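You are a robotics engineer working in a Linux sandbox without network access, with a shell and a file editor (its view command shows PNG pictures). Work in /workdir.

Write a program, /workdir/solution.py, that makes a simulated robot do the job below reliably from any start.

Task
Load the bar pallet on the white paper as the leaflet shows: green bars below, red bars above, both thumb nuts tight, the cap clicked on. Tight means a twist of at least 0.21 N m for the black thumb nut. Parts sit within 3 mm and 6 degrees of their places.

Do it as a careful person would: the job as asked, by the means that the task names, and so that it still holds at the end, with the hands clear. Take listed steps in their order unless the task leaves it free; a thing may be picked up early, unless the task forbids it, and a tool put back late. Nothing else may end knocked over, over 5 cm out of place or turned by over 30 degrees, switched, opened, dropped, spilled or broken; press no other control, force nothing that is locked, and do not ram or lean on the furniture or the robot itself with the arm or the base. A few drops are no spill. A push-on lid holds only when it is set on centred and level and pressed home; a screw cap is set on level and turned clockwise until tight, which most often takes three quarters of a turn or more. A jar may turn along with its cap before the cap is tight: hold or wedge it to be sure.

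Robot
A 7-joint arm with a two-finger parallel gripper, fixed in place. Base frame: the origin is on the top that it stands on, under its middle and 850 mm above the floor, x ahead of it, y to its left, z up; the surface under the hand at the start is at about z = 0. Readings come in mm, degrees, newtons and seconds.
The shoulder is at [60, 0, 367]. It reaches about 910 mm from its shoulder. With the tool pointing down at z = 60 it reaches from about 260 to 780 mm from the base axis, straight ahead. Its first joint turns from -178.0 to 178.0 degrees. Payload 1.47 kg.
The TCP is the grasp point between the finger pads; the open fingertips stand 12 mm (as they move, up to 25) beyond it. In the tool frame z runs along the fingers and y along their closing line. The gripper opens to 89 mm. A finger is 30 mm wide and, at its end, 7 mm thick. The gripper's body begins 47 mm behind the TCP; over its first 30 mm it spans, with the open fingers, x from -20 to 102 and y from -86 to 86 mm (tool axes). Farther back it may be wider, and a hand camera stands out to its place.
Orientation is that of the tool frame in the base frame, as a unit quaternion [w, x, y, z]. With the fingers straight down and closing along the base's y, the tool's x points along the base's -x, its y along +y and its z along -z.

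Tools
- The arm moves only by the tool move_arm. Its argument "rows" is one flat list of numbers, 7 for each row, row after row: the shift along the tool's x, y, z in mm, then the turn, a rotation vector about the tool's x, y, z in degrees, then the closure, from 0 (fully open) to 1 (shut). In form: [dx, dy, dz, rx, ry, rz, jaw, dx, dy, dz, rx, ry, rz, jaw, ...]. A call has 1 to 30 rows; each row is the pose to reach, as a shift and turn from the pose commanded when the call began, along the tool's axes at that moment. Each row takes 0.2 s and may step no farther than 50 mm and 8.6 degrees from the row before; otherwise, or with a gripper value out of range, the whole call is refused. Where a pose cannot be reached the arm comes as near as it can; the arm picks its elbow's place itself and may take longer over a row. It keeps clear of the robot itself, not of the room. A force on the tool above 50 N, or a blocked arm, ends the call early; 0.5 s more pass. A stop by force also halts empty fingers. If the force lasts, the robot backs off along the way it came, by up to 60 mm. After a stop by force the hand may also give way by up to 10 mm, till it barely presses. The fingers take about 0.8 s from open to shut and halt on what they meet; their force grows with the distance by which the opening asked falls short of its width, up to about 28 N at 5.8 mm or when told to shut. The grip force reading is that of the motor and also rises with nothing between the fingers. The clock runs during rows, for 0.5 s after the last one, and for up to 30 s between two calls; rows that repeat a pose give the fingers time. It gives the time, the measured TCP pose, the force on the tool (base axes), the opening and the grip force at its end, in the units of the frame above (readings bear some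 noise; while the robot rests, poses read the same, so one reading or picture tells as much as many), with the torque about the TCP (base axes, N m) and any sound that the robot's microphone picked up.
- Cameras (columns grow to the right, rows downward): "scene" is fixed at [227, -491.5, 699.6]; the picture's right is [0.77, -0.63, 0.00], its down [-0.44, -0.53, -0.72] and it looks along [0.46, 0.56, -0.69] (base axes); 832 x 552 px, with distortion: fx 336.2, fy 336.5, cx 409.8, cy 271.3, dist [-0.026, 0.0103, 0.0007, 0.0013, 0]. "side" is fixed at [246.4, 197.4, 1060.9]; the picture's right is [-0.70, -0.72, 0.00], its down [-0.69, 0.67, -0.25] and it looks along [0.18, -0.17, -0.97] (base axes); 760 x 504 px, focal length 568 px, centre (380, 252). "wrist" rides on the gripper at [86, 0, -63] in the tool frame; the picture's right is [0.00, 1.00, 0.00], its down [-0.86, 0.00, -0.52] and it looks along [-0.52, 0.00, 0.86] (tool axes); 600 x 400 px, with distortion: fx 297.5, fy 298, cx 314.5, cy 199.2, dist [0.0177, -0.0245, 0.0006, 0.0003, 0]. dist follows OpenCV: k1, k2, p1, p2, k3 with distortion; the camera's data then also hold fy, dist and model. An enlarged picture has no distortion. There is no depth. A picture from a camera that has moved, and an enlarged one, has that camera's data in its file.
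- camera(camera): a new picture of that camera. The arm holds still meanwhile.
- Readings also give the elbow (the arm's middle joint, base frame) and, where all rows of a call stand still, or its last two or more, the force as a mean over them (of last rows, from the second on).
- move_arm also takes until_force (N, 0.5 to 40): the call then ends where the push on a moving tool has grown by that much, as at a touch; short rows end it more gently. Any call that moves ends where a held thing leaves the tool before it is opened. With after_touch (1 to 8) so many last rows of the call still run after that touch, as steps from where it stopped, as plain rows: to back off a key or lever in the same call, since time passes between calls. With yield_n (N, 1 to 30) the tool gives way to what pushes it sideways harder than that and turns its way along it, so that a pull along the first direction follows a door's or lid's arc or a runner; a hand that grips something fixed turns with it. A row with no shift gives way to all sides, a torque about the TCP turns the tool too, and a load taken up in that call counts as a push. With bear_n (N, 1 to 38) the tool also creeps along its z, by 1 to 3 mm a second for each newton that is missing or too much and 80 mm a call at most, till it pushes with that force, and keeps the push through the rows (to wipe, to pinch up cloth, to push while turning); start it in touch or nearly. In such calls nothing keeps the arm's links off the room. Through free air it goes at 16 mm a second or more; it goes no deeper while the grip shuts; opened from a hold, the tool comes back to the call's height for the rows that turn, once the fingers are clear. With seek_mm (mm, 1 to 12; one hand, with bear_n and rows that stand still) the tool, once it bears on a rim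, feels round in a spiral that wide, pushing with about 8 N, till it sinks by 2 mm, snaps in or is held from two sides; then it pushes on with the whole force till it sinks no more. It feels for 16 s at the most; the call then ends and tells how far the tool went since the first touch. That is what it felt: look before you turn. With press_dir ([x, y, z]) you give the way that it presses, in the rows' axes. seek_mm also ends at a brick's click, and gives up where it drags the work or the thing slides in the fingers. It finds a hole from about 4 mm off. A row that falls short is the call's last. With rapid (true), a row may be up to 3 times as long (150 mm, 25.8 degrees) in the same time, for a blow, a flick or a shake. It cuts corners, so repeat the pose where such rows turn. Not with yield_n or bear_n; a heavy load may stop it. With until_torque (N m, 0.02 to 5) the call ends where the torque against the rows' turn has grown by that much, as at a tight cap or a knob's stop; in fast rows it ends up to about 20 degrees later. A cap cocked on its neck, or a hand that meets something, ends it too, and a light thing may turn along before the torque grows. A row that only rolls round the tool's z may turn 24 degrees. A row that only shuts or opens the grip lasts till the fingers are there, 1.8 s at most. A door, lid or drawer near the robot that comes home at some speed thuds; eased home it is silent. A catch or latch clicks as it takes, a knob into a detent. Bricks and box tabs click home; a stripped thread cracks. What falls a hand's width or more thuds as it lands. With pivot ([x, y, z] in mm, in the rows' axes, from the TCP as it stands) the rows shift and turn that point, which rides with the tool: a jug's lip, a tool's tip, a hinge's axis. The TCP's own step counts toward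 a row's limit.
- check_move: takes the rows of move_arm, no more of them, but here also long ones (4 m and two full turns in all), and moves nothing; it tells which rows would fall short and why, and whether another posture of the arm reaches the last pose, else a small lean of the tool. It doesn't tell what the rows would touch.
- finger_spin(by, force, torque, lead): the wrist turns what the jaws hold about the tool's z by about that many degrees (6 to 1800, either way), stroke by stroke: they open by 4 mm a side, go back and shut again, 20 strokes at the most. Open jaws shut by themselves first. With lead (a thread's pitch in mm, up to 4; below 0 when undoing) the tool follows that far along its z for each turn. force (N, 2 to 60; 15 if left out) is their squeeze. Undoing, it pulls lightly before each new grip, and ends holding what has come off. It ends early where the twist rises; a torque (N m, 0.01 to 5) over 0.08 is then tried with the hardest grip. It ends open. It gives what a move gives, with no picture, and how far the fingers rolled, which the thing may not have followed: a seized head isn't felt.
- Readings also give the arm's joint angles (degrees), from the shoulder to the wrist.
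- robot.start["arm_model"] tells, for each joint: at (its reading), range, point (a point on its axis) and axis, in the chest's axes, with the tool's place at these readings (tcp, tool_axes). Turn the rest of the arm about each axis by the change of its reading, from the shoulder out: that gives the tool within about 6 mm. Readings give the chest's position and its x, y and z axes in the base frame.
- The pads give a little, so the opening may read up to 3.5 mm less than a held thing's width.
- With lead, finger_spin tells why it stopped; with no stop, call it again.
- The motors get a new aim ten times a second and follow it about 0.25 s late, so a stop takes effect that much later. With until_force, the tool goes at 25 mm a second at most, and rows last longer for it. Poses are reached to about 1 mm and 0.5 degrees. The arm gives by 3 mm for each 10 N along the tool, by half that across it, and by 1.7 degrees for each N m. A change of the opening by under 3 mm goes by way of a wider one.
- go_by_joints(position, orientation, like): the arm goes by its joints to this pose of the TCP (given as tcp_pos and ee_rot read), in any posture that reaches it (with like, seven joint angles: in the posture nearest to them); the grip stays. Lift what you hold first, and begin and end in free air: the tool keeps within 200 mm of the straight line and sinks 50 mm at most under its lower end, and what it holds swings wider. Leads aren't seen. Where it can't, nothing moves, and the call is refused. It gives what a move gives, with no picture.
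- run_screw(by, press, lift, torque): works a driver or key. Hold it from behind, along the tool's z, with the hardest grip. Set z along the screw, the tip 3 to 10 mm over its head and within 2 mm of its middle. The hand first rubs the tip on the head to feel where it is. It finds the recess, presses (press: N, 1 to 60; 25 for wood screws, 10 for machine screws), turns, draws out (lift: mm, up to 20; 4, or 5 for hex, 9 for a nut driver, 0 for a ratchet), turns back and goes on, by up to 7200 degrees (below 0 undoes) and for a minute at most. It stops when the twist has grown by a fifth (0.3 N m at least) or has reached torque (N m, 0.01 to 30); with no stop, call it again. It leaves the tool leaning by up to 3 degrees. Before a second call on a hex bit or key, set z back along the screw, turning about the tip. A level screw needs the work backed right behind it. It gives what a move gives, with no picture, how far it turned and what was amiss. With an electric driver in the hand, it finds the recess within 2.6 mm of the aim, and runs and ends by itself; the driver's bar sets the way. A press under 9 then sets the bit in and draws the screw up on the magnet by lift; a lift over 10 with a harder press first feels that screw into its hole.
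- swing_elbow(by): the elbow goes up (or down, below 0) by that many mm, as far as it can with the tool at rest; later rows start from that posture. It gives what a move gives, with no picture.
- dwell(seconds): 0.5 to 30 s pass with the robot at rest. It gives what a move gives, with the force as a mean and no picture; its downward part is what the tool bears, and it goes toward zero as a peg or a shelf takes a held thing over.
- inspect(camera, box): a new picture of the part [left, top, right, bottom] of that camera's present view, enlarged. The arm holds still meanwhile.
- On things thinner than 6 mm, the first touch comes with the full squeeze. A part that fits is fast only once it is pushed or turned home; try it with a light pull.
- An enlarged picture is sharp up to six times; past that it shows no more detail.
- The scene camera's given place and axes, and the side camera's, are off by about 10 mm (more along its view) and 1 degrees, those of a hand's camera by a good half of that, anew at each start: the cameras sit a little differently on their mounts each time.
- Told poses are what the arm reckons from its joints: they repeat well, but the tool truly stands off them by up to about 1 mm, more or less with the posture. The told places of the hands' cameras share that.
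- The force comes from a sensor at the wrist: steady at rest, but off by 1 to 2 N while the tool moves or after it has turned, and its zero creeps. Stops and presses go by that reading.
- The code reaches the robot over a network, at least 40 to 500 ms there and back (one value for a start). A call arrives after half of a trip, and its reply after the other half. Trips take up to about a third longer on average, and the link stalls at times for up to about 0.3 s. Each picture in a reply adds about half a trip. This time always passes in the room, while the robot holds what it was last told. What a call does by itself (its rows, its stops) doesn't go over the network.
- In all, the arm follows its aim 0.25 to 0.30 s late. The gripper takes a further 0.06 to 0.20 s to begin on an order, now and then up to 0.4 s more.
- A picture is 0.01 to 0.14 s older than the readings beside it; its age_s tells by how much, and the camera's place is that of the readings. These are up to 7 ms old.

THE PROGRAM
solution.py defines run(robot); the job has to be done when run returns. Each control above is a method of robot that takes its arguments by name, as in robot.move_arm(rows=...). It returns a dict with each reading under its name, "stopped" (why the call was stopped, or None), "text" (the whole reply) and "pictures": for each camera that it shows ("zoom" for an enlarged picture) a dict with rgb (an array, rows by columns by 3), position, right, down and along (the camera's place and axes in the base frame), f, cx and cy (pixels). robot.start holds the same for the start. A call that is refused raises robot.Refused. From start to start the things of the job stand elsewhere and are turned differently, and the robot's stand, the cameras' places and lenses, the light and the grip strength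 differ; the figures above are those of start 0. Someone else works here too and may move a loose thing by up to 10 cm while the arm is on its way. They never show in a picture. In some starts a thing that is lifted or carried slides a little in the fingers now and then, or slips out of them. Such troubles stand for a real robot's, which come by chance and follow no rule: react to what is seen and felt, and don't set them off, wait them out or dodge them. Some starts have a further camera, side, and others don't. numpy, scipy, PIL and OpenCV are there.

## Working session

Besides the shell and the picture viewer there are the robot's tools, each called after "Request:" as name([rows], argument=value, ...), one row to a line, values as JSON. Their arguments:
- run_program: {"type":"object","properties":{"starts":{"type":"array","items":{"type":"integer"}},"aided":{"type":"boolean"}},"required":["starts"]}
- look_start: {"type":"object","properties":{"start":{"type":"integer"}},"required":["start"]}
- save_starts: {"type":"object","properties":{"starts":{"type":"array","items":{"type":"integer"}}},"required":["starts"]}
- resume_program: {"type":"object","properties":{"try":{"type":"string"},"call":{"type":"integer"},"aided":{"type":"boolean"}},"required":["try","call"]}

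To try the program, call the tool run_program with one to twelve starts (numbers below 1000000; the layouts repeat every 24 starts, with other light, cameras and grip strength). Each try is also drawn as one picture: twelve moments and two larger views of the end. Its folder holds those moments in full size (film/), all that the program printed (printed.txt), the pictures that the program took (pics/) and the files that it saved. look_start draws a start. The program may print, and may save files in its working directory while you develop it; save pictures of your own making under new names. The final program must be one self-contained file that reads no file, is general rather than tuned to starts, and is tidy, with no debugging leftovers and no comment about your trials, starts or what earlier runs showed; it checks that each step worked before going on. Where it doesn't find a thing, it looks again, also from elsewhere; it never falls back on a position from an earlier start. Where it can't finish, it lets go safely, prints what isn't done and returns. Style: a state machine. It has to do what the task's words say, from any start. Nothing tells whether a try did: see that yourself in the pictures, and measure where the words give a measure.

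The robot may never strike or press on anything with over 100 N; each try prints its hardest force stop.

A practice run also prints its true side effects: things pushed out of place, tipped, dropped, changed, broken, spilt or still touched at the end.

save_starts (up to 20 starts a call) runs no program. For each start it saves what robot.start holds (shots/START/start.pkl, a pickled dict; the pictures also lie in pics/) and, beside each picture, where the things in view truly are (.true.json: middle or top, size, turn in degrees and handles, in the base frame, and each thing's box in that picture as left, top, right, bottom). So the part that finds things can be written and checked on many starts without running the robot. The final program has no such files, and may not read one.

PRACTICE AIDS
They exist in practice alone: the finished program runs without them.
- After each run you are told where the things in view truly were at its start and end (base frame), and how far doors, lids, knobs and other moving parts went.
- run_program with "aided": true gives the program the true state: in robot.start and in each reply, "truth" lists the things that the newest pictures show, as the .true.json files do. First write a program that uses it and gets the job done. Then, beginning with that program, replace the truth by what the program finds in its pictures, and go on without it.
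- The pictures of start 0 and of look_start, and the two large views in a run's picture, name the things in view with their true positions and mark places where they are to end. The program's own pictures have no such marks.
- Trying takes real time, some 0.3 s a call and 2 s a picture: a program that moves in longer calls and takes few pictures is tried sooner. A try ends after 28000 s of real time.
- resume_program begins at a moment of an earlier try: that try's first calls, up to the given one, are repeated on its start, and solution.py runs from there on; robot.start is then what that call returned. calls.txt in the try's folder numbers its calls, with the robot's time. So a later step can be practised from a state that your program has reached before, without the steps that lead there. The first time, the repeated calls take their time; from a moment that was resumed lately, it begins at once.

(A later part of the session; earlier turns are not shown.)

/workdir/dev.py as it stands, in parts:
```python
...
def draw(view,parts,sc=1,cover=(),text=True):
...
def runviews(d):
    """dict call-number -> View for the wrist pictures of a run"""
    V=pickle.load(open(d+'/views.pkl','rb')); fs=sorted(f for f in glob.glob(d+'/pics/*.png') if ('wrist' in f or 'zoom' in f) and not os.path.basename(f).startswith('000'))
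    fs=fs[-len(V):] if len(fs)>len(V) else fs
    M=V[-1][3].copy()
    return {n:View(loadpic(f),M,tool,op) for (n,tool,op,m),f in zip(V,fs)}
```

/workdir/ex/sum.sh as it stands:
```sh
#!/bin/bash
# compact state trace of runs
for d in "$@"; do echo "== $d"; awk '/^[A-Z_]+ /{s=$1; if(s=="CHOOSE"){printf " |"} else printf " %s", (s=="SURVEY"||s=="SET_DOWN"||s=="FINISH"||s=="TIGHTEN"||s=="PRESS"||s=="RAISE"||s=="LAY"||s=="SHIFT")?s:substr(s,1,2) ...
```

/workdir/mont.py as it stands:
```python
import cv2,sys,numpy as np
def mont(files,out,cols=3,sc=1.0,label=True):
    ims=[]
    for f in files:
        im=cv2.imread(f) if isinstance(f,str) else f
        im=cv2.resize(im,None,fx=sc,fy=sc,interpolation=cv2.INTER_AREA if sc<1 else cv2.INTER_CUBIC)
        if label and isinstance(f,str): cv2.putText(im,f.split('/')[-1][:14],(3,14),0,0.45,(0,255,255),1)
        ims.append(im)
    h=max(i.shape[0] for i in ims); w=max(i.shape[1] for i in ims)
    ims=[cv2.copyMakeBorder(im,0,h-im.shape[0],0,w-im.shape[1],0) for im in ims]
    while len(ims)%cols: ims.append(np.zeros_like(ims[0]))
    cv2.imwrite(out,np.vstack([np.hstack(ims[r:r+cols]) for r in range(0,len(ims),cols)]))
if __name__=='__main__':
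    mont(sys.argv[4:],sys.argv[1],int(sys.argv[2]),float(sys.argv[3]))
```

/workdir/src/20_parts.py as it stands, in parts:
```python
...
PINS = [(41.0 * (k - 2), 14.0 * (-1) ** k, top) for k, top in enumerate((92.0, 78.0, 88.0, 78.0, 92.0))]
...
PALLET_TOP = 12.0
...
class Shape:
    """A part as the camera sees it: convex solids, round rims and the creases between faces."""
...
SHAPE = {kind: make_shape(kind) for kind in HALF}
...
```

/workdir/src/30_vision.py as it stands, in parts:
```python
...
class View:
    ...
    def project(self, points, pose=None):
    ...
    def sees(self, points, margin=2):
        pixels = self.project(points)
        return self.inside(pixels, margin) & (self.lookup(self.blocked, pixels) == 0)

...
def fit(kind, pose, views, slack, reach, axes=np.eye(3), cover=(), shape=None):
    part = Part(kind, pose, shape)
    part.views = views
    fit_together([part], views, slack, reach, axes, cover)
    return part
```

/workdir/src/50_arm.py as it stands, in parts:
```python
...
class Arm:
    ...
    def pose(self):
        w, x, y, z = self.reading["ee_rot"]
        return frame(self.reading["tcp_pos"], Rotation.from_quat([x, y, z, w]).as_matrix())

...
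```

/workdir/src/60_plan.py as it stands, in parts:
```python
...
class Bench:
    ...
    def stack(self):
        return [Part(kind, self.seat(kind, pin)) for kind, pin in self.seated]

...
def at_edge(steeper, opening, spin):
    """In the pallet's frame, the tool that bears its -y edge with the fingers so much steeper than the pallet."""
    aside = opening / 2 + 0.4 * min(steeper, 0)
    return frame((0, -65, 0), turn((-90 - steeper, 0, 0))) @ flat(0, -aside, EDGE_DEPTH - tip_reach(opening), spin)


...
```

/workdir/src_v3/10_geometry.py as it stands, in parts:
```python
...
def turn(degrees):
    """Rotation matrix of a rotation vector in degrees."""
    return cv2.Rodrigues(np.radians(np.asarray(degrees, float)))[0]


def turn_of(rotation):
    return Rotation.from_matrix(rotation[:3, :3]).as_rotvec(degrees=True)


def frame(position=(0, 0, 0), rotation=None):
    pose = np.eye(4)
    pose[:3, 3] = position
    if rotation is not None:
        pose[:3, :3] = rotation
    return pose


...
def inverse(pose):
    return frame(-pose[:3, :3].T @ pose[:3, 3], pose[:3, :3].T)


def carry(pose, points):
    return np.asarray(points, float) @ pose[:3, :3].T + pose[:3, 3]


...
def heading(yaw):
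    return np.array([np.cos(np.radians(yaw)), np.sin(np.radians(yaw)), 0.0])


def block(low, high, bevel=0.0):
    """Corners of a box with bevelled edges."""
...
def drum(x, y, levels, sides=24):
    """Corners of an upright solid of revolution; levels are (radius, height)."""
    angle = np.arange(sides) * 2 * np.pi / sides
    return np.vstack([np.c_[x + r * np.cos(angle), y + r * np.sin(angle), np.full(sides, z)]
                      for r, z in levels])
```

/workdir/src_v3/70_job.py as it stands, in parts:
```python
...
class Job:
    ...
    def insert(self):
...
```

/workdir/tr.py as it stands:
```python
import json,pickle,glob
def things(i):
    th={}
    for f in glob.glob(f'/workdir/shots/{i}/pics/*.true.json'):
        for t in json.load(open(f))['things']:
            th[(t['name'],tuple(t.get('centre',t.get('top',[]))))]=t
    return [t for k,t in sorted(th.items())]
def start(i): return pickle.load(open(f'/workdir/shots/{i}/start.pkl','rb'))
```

```bash
cd /workdir; ex/sum.sh runs/019*; for s in 30 32; do echo == $s; awk '/^RAISE/{n++} n>=1' runs/019_start$s/log.txt | grep -v "^    \|inspect\|camera" | cut -c1-170 | awk '/^SURVEY/{s=1} /mount/{s=0} !s'; done
```

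```text
== runs/019_start30
 SURVEY |n AP PI SET_DOWN | RAISE LAY SURVEY |g TE FINISH
== runs/019_start32
 SURVEY | RAISE LAY SURVEY | SHIFT SURVEY | SHIFT SURVEY | SHIFT SURVEY |g TE FINISH
== runs/019_start36
 SURVEY | RAISE LAY SURVEY | SHIFT |g TE FINISH
== runs/019_start40
 SURVEY SURVEY |r AP PI SET_DOWN | RAISE LAY SURVEY | SHIFT | SHIFT | SHIFT SURVEY |g TE FINISH
== runs/019_start45
 SURVEY | RAISE LAY SURVEY | SHIFT |g TE FINISH
== 30
RAISE nut
   #62 90s go_by_ [ 432.7 -108.3  200.1] F [-0.1  0.3 -0.2] o 44.8  [-26  -4  10 144   1  39  -1]  
   #63 94s go_by_ [377.6  99.3 202.9] F [0.6 0.1 1.1] o 44.8  [  17  -14    1  155    0   40 -122]  
   #64 95s go_by_ [342.8  98.6 203.2] F [0.2 0.3 1. ] o 44.8  [  18  -23   -1  163    7   38 -121]  
   #67 98s move_a [342.7  98.6 203.1] F [0.7 0.2 1.2] o 60.0    
   #68 100s move_a [342.3 100.1 171.8] F [0.  0.6 1. ] o 60.0    
   #69 103s move_a [342.8 106.7 112.3] F [-0.1 -0.1  0.5] o 60.0 {'until_force': 6}   
   #70 104s move_a [345.  107.7 114.9] F [2.3 1.4 1.1] o 30.8    
   #71 106s move_a [384.3 144.  130.9] F [-4.1 -2.5  3.5] o 15.6    
   #72 109s move_a [388.2 146.4 229.8] F [ -0.1   0.2 -12.3] o 15.6    
LAY pallet
   #73 111s move_a [420.9 173.2 250.6] F [  0.2   0.2 -12.4] o 15.6    
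   #78 118s move_a [340.6 174.3 250.4] F [  0.2   0.  -12.1] o 15.6    
   #82 123s move_a [282.5 114.3 250.6] F [ -0.1  -0.3 -12.4] o 15.6    
   #86 129s move_a [254.9 267.3 231.1] F [  0.1  -0.4 -12.5] o 15.6    
   #87 136s move_a [271.6 250.3 114.4] F [ -0.8   0.9 -12.3] o 15.6 {'until_force': 12}   
   #88 139s move_a [236.5 242.9  89.4] F [ -0.1   0.3 -12.4] o 15.6 {'until_force': 6}   
   #89 141s move_a [237.8 243.   76.5] F [  0.3   0.  -10.4] o 15.6 {'until_force': 4}  STOP stopped in row 9: touchw's line, as far along as the tool got 
   #90 142s move_a [236.8 242.8  75.5] F [ 1.4  0.2 -5.3] o 62.8    
   #91 149s move_a [269.9 249.7  58.4] F [ 0.5 -0.5 -0.2] o 62.0    
   #92 151s move_a [350.8 267.7 164. ] F [0.2 0.  0. ] o 62.0    
  berth [269.  161.1   0. ] y132.3 t0.0 pallet [213.  237.1   0. ] y102.3 t0.0 cpu 6.5
  mount [0.6, 5.8, -3.8, 0.2, 0.2, -0.3] pallet ('[173.6 227.7   0.9] y102.0 t0.2', (0.9), 646)
CHOOSE pallet
  target green [ 426.2 -125.7   12.5] y-137.2 t0.2 1.0 tool [ 416.  -135.3   37.9] y-137.2 t0.2 cpu 0.8
TEST END
FINISH green
== 32
RAISE 
   #29 52s go_by_ [313.1 138.  204.6] F [-0.1  0.7  0.6] o 88.8  [ 33 -25   0 163 -12  42 -83]  
   #32 56s move_a [313.4 138.8 205. ] F [-0.1  0.5  0.6] o 59.9    
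   #33 57s move_a [313.8 136.4 174.6] F [-0.5  0.2  0.8] o 59.9    
   #34 60s move_a [320.9 128.5 115.8] F [ 0.4 -0.1 -0.2] o 59.9 {'until_force': 6}   
   #35 62s move_a [323.2 130.7 118.5] F [2.2 1.8 1.6] o 33.5    
   #36 65s move_a [366.  163.7 135.9] F [-3.8 -0.1  2.4] o 15.9    
   #37 68s move_a [368.1 164.9 230.5] F [  0.5   0.  -13. ] o 15.9    
LAY pallet
   #38 70s move_a [407.9 198.1 250.4] F [  0.4   0.4 -12.8] o 15.9    
   #41 75s move_a [326.3 195.9 250.6] F [  0.1  -0.1 -12.4] o 15.9    
   #45 81s move_a [273.3 130.5 250.4] F [  0.8   0.5 -12.4] o 15.9    
   #48 86s move_a [326.3 195.3 229.7] F [  0.    0.2 -12.4] o 15.9    
   #49 93s move_a [318.1 183.6 114.4] F [  0.5   0.  -12.4] o 15.9 {'until_force': 12}   
   #50 95s move_a [287.2 166.1  89.5] F [  0.4   0.3 -10. ] o 15.9 {'until_force': 6}   
   #51 96s move_a [286.9 165.8  89.1] F [  0.3   0.1 -10.2] o 15.9 {'until_force': 4}  STOP stopped in row 3: touchw's line, as far along as the tool got 
   #52 98s move_a [286.4 166.   87.6] F [ 0.5 -0.6 -5.4] o 62.9    
   #53 104s move_a [310.6 179.3  58.9] F [-0.1 -0.3  0. ] o 62.1    
   #54 107s move_a [382.5 220.5 165.2] F [-0.2 -0.4 -0.1] o 62.1    
  berth [265.6 153.9   0. ] y119.5 t0.0 pallet [265.6 153.9   0. ] y119.5 t0.0 cpu 3.8
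  mount [-2.2, -0.6, 4.9, -0.3, 0.1, -0.1] pallet ('[223.7 142.8  -1.1] y110.5 t0.1', (0.96), 857)
CHOOSE pallet
  berth [255.7 162.8   0. ] y110.5 t0.0 pallet [223.7 142.8  -1.1] y110.5 t0.1 cpu 0.5
SHIFT pallet
  mount [-3.0, -0.8, 5.0, -0.4, 0.2, -0.1] pallet ('[223.7 142.5  -0.8] y110.5 t0.1', (0.99), 640)
CHOOSE pallet
  berth [255.7 162.5   0. ] y110.5 t0.0 pallet [223.7 142.5  -0.8] y110.5 t0.1 cpu 0.4
SHIFT pallet
  mount [-3.1, -1.5, 4.9, -0.4, 0.2, -0.1] pallet ('[223.7 143.   -1.4] y110.5 t0.2', (0.93), 846)
CHOOSE pallet
  berth [255.7 163.    0. ] y110.5 t0.0 pallet [223.7 143.   -1.4] y110.5 t0.2 cpu 0.4
SHIFT pallet
  mount [-2.6, -0.6, 5.0, -0.3, 0.1, -0.1] pallet ('[223.7 142.8  -1. ] y110.5 t0.1', (0.93), 735)
CHOOSE pallet
  target green [ 381.7 -282.5   11.6] y86.5 t0.5 1.0 tool [ 382.8 -268.6   37. ] y86.5 t0.5 cpu 1.6
TEST END
FINISH green
```

```bash
cd /workdir && for s in 36 40 45; do echo == $s; awk '/^LAY/{n++} n>=1' runs/019_start$s/log.txt | grep -v "^    \|inspect\|camera" | cut -c1-150 | awk '/^SURVEY/{s=1} /mount/{s=0} !s' | tail -n +6; done; cat > ex/pp.py <<'E'
import sys; sys.path.insert(0,'/workdir')
from dev import *
def top(views):
    X,Y=np.meshgrid(np.arange(20,470,1.5),np.arange(400,-50,-1.5)); G=np.stack([X,Y,0*X],-1); L=[]
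    for v in views:
        px=v.project(G).astype(np.float32); im=cv2.remap(v.rgb,px[...,0],px[...,1],cv2.INTER_LINEAR); im[~v.sees(G)]=0; L.append(im)
    L=np.array(L); k=L.min(-1).argmax(0); im=np.take_along_axis(L,k[None,...,None],0)[0].clip(0,255).astype(np.uint8)[...,::-1].copy()
    for x in range(50,470,50): cv2.line(im,(int((x-20)/1.5),0),(int((x-20)/1.5),300),(0,120,255)); cv2.line(im,(0,int((450-x)/1.5)),(300,int((450-x)/1.5)),(0,120,255))
    return im
if __name__=='__main__':
  a,b=[],[]
  for d in sys.argv[1:]:
    V=runviews('runs/'+d); W=[v for v in V.values() if v.dist.any() and v.tool[2,3]>200 and v.opening>80]
    a.append(top(W[2:6])); b.append(top(W[-4:]))
  mont(a+b,'tmp/a.png',len(a))
E
python3 ex/pp.py 019_start30 019_start32 019_start36 019_start40 019_start45
```

```text
== 36
   #55 95s move_a [291.  212.8 113.7] F [ -0.7  -0.2 -12.4] o 15.6 {'until_force': 12}   
   #56 98s move_a [260.2 196.6  88.2] F [ -0.2  -0.1 -12.4] o 15.6 {'until_force': 6}   
   #57 100s move_a [261.1 196.8  73.5] F [  0.    0.  -10.5] o 15.6 {'until_force': 4}  STOP stopped in row 10: touchw's line, as far along as the too
   #58 101s move_a [260.4 196.6  72.5] F [ 1.6  0.6 -5. ] o 63.3    
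   #59 108s move_a [291.  212.3  58.6] F [ 0.3 -0.2  0. ] o 62.3    
   #60 110s move_a [365.1 249.5 165.7] F [ 0.3  0.  -0.1] o 62.3    
  berth [238.2 185.4   0. ] y116.8 t0.0 pallet [238.2 185.4   0. ] y116.8 t0.0 cpu 5.4
  mount [1.4, 6.1, -2.8, -0.2, 0.1, 0.4] pallet ('[206.7 168.8  -0.7] y116.9 t0.1', (0.93), 800)
CHOOSE pallet
  berth [246.7 160.8   0. ] y116.9 t0.0 pallet [206.7 168.8  -0.7] y116.9 t0.1 cpu 0.4
SHIFT pallet
   #87 158s go_by_ [234.5 206.9 272.2] F [0.6 0.1 0.5] o 88.7  [ 64 -39 -14 159 -10  60 -65]  
   #88 159s go_by_ [193.8 162.7 165. ] F [0.2 0.  0.1] o 88.7  [ 73 -42 -33 178 -32  44 -45]  
  pallet True [206.6 169.2  -0.7] y116.9 t0.1 0.87
   #91 162s move_a [193.9 162.7 165. ] F [0.4 0.  0.1] o 35.9    
   #92 163s move_a [193.5 162.7 124. ] F [0.8 0.3 0.2] o 35.9    
   #93 166s move_a [194.4 163.   79. ] F [ 0.2  0.1 -0.1] o 35.9 {'until_force': 6}   
   #94 167s move_a [194.3 162.9  79. ] F [-0.2 -0.4 -0.2] o 9.7    
   #95 169s move_a [193.7 162.   88.7] F [ -0.5  -0.2 -12.2] o 9.7 {'until_force': 18}   
   #96 172s move_a [233.8 154.4  88.2] F [ -0.2   0.2 -12.3] o 9.7 {'until_force': 15}   
   #97 174s move_a [233.2 154.2  82.2] F [  0.1   0.1 -12.5] o 9.7 {'until_force': 5}  STOP stopped in row 5: touchw's line, as far along as the tool 
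   #98 176s move_a [234.7 155.7  79.3] F [ 0.2  0.  -0.1] o 35.5    
   #99 178s move_a [233.7 154.8 163.7] F [-0.1  0.   0. ] o 35.5    
  pallet True [245.1 160.9  -0.7] y116.9 t0.0 0.89
CHOOSE pallet
  target green [ 464.1 -156.3   16.1] y-145.8 t0.3 0.85 tool [ 452.6 -164.3   41.5] y-145.8 t0.3 cpu 0.7
TEST END
FINISH green
   #102 182s move_a [234.1 154.9 218.8] F [0.2 0.3 0. ] o 35.5    
== 40
   #99 178s move_a [290.8 225.2 114.8] F [ -1.2   0.  -12.6] o 15.5 {'until_force': 12}   
   #100 181s move_a [276.9 191.9  89. ] F [  0.2  -0.2 -12.5] o 15.5 {'until_force': 6}   
   #101 182s move_a [277.6 193.1  85.3] F [  0.    0.3 -12.1] o 15.5 {'until_force': 4}  STOP stopped in row 4: touchw's line, as far along as the too
   #102 184s move_a [276.9 191.7  84.7] F [ 2.6  0.9 -5.6] o 63.2    
   #103 190s move_a [288.  219.2  58.9] F [0.3 0.5 0.6] o 62.3    
   #104 192s move_a [318.3 295.6 165. ] F [0.2 0.  0.1] o 62.3    
  berth [267.6 153.3   0. ] y121.8 t0.0 pallet [267.6 169.3   0. ] y157.8 t0.0 cpu 5.3
  mount [2.8, 5.0, -3.9, 0.4, 0.0, -0.4] pallet ('[257.  145.7   3.7] y159.7 t1.6', (0.93), 661)
CHOOSE pallet
  berth [257.  169.7   0. ] y153.7 t0.0 pallet [257.  145.7   3.7] y159.7 t1.6 cpu 0.4
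SHIFT pallet
   #135 243s go_by_ [248.6 135.  164.7] F [1.9 0.4 0.6] o 88.7  [  37  -32   -1  176   -4   35 -120]  
  pallet True [256.5 146.3   3.8] y159.7 t1.6 0.74
   #138 247s move_a [248.8 135.2 164.8] F [1.7 0.3 0.1] o 35.6    
   #139 248s move_a [250.1 135.1 128.9] F [1.8 0.2 0.3] o 35.6    
   #140 250s move_a [249.9 135.1  83.6] F [-0.1  0.3 -0.3] o 35.6 {'until_force': 6}   
   #141 252s move_a [250.1 135.2  83.6] F [ 1.6 -0.6  0.4] o 9.6    
   #142 253s move_a [248.7 134.6  92.9] F [ -2.3  -0.2 -10.7] o 9.6 {'until_force': 18}   
   #143 255s move_a [250.5 157.   92.7] F [  0.3   0.1 -11.8] o 9.6 {'until_force': 15}   
   #144 257s move_a [250.7 156.7  80.1] F [  0.   -0.4 -12.1] o 9.6 {'until_force': 5}   
   #145 258s move_a [250.7 157.5  79.5] F [-0.3  0.   0.1] o 35.6    
   #146 260s move_a [250.7 157.3 164.9] F [0.1 0.1 0.1] o 35.6    
  pallet True [253.2 172.3   3.7] y153.7 t0.0 0.51
CHOOSE pallet
  berth [257.2 172.3   0. ] y153.7 t0.0 pallet [253.2 172.3   3.7] y153.7 t0.0 cpu 0.4
SHIFT pallet
   #149 263s go_by_ [246.9 159.2 164.7] F [0.4 0.2 0. ] o 35.6  [  41  -27   -1  173   -1   34 -113]  
  pallet True [248.7 162.7   3.7] y154.0 t0.0 0.53
CHOOSE pallet
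  berth [256.7 170.7   0. ] y154.0 t0.0 pallet [248.7 162.7   3.7] y154.0 t0.0 cpu 0.4
SHIFT pallet
   #152 267s go_by_ [242.9 150.4 164.5] F [-0.2  0.  -0.2] o 35.6  [  40  -30   -1  174   -1   35 -114]  
  pallet False [248.7 162.7   3.7] y154.0 t0.0 0.53
  mount [2.6, 5.1, -3.9, 0.4, 0.0, -0.4] pallet ('[256.7 169.2  -1.1] y154.0 t0.1', (0.92), 695)
CHOOSE pallet
  target green [ 435.1 -181.4   16.6] y-134.3 t0.5 0.79 tool [ 425.4 -191.6   41.9] y45.7 t0.5 cpu 0.4
TEST END
FINISH green
== 45
   #50 112s move_a [315.1 194.6 114.5] F [  0.2  -0.1 -12.3] o 15.5 {'until_force': 12}   
   #51 115s move_a [288.5 171.6  88.9] F [  0.    0.1 -12.4] o 15.5 {'until_force': 6}   
   #52 118s move_a [288.7 171.3  73.2] F [  0.1   0.2 -10.9] o 15.3 {'until_force': 4}  STOP stopped in row 11: touchw's line, as far along as the too
   #53 120s move_a [288.3 170.9  71.7] F [ 1.3  0.4 -5.3] o 63.1    
   #54 127s move_a [319.6 198.3  43. ] F [ 0.  -0.2  0. ] o 62.4    
   #55 129s move_a [390.2 260.5 164.7] F [-0.1  0.   0.1] o 62.4    
  berth [269.8 138.9   0. ] y131.3 t0.0 pallet [269.8 154.9   0. ] y131.3 t0.0 cpu 4.9
  mount [3.4, -2.0, -8.5, -0.7, -0.3, -0.1] pallet ('[246.2 135.1  -1.8] y131.1 t0.3', (0.89), 708)
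CHOOSE pallet
  berth [254.2 143.1   0. ] y131.1 t0.0 pallet [246.2 135.1  -1.8] y131.1 t0.3 cpu 0.4
SHIFT pallet
   #86 198s go_by_ [297.2 167.2 200. ] F [ 0.2  0.1 -0.1] o 88.3  [ 32 -23   4 163   2  41  98]  
   #87 199s go_by_ [234.9 125.9 165.3] F [ 0.2  0.2 -0.3] o 88.3  [ 50 -38 -22 178 -21  40  98]  
  pallet True [246.4 136.4  -1.7] y131.1 t0.3 0.82
   #90 203s move_a [234.8 125.9 165. ] F [ 0.2  0.2 -0.3] o 36.4    
   #91 205s move_a [235.2 126.7 123.3] F [ 0.1  0.  -0.2] o 36.4    
   #92 208s move_a [235.4 127.   78.1] F [0.  0.1 0. ] o 36.4 {'until_force': 6}   
   #93 210s move_a [235.2 126.9  77.9] F [-1.  -0.6  0.9] o 9.7    
   #94 212s move_a [235.6 128.   87.6] F [  0.1   0.  -12.4] o 9.7 {'until_force': 18}   
   #95 214s move_a [243.7 134.2  87.4] F [  0.1  -0.1 -12.2] o 9.7 {'until_force': 15}   
   #96 216s move_a [242.5 133.   79.9] F [ -0.2   0.1 -12.3] o 9.7 {'until_force': 5}  STOP stopped in row 5: touchw's line, as far along as the tool 
   #97 219s move_a [243.7 133.5  78.6] F [-0.1  0.3  0. ] o 35.6    
   #98 220s move_a [243.2 133.2 164.3] F [ 0.1 -0.1  0. ] o 35.6    
  pallet True [254.  142.2  -1.7] y130.8 t0.0 0.82
CHOOSE pallet
  target green [322.2 -18.6  15.2] y-134.5 t0.7 0.91 tool [312.6 -28.6  40.7] y-134.5 t0.7 cpu 0.7
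TEST END
FINISH green
   #101 225s move_a [243.3 133.4 218.7] F [-0.1  0.3 -0.2] o 35.6    
```

View /workdir/tmp/a.png

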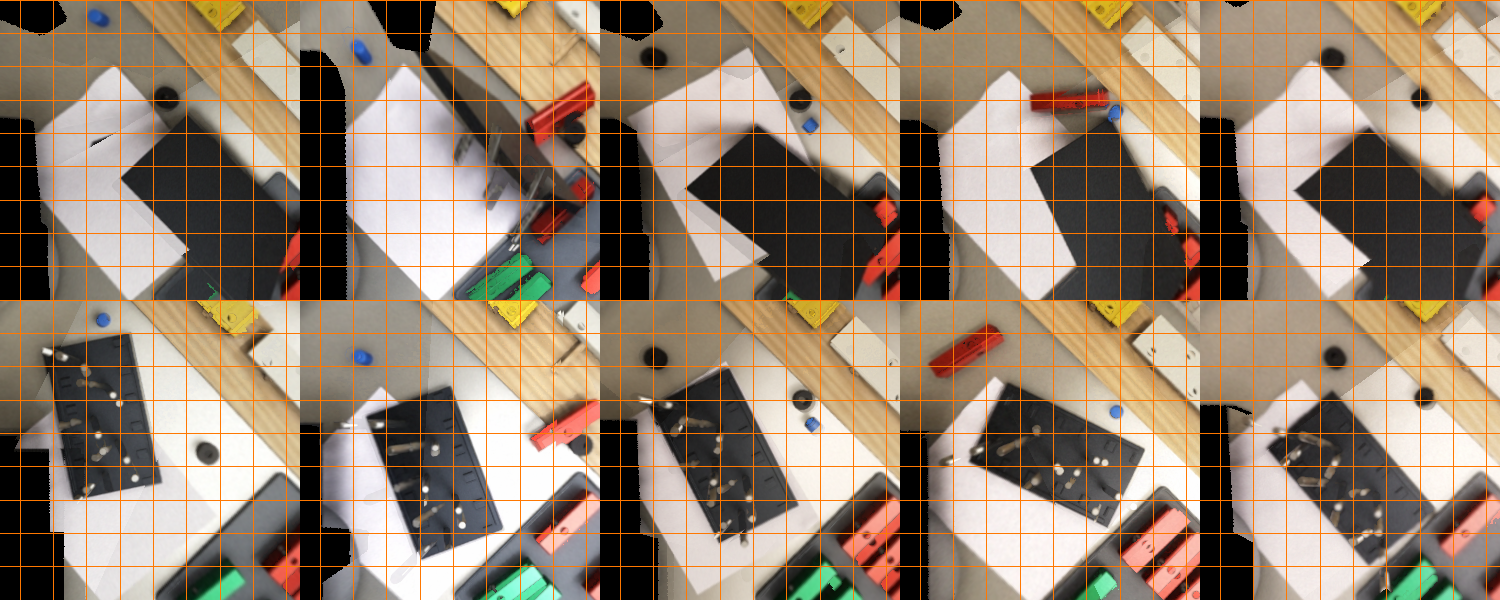

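```bash
cd /workdir && cat > ex/b5.py <<'E'
import sys,re; sys.path.insert(0,'/workdir'); sys.path.insert(0,'/workdir/ex')
from dev import *
pins=[(drum(x,y,[(5,PALLET_TOP+4),(5,top-2.5),(3.6,top)],16),'any') for x,y,top in PINS]
SH=Shape([(block((-113,-65,0),(113,65,PALLET_TOP),1.5),'dark')]+pins)
ims=[]
for d in sys.argv[1:]:
    V=runviews('runs/'+d); LV=[v for v in V.values() if v.dist.any() and abs(v.opening-15.7)<1][:3]
    for v in LV:
        held=max((inverse(at_edge(0,16,s)) for s in (0,180)),key=lambda h:-(v.tool@h)[:3,2]@heading(45))
        pad=v.tool@frame((0,0,5)); exp=v.tool@held
        starts=[pad@frame((0,0,z),turn((0,p,0)))@inverse(pad)@exp for z in (0,8) for p in (0,-7,7)]
        P=max((fit('pallet',s,[v],(5,1,6,.7,6,.7),7,v.tool[:3,:3],shape=SH) for s in starts),key=lambda p:p.score)
        ch=inverse(v.tool)@P.pose@inverse(held)
        print(d,round(P.share,2),round(P.score),'edge in tool',(carry(inverse(v.tool)@P.pose,(0,-65,6))-carry(held,(0,-65,6))).round(1),turn_of(ch).round(1))
    SHAPE['pallet'],old=SH,SHAPE['pallet']; ims.append(draw(v,[P])); SHAPE['pallet']=old
mont(ims,'tmp/a.png',3,.9)
E
python3 ex/b5.py 019_start30 019_start32 019_start36 019_start40 019_start45; grep -A3 "^SHIFT" runs/019_start32/log.txt | head; grep -m1 mount runs/019_start32/log.txt;  grep mount runs/019_start40/log.txt
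```

```text
019_start30 0.82 291 edge in tool [-0.5  0.3  4.2] [ 0.8 -0.2  0.3]
019_start30 0.83 296 edge in tool [-0.4  0.   4.5] [ 1.  -0.4  0.4]
019_start30 0.85 279 edge in tool [-0.5 -0.   4.2] [ 1.1 -0.2  0.4]
019_start32 0.66 171 edge in tool [ 0.1 -0.6  0.3] [-0.3  7.7  0.3]
019_start32 0.69 188 edge in tool [-0.1 -0.4  0. ] [-0.6  7.7  0.2]
019_start32 0.61 122 edge in tool [-0.  -0.3  0.7] [-0.3  7.7  0.1]
019_start36 0.8 272 edge in tool [-0.9  0.3  5.3] [0.9 1.  0.3]
019_start36 0.8 270 edge in tool [0.1 0.4 3.6] [0.9 0.1 0.3]
019_start36 0.78 231 edge in tool [0.9 0.3 2.9] [ 0.6 -0.3  0.2]
019_start40 0.81 274 edge in tool [ 1.4 -0.8  6.8] [ 0.6 -0.5 -0. ]
019_start40 0.81 277 edge in tool [ 1.3 -0.7  6.9] [ 0.6 -0.6 -0. ]
019_start40 0.8 248 edge in tool [ 1.6 -0.5 10.8] [ 0.4 -1.1  0.1]
019_start45 0.8 273 edge in tool [3.  0.4 2. ] [ 0.6 -1.3  0.1]
019_start45 0.8 274 edge in tool [-0.4  0.1  6.1] [0.8 1.  0.4]
019_start45 0.75 219 edge in tool [1.6 0.5 3.5] [ 0.7 -0.3  0.2]
SHIFT pallet
SURVEY pallet
   #84 157s move_a [307.6 217.8 380.1] F [ 0.3  0.  -0.5] o 88.8    
   #85 160s go_by_ [435.9 -60.4 379.7] F [-0.2 -0.2  0.6] o 88.8  [ -8 -19  -1 127   0  72   0]  
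--
SHIFT pallet
SURVEY pallet
   #111 202s move_a [307.9 217.9 379.9] F [-0.3  0.3  0.3] o 88.8    
   #112 204s go_by_ [435.6 -59.4 380.2] F [-0.1  0.   0.8] o 88.8  [ -8 -19  -1 127   0  72 -45]  
--
  mount [-1.8, -1.4, 4.0, -0.5, -0.1, 0.1] pallet ('[349.6 141.9  77.3] y125.5 t56.2', (0.75), 219)
  mount [2.9, 6.0, -4.3, 0.4, -0.1, -0.3] pallet None
  mount [2.6, 6.7, -5.1, 0.5, 0.0, -0.3] pallet ('[359.6 121.3  81.3] y121.8 t56.8', (0.8), 201)
  mount [2.8, 5.0, -3.9, 0.4, 0.0, -0.4] pallet ('[257.  145.7   3.7] y159.7 t1.6', (0.93), 661)
  mount [2.6, 5.1, -3.9, 0.4, 0.0, -0.4] pallet ('[256.7 169.2  -1.1] y154.0 t0.1', (0.92), 695)
```

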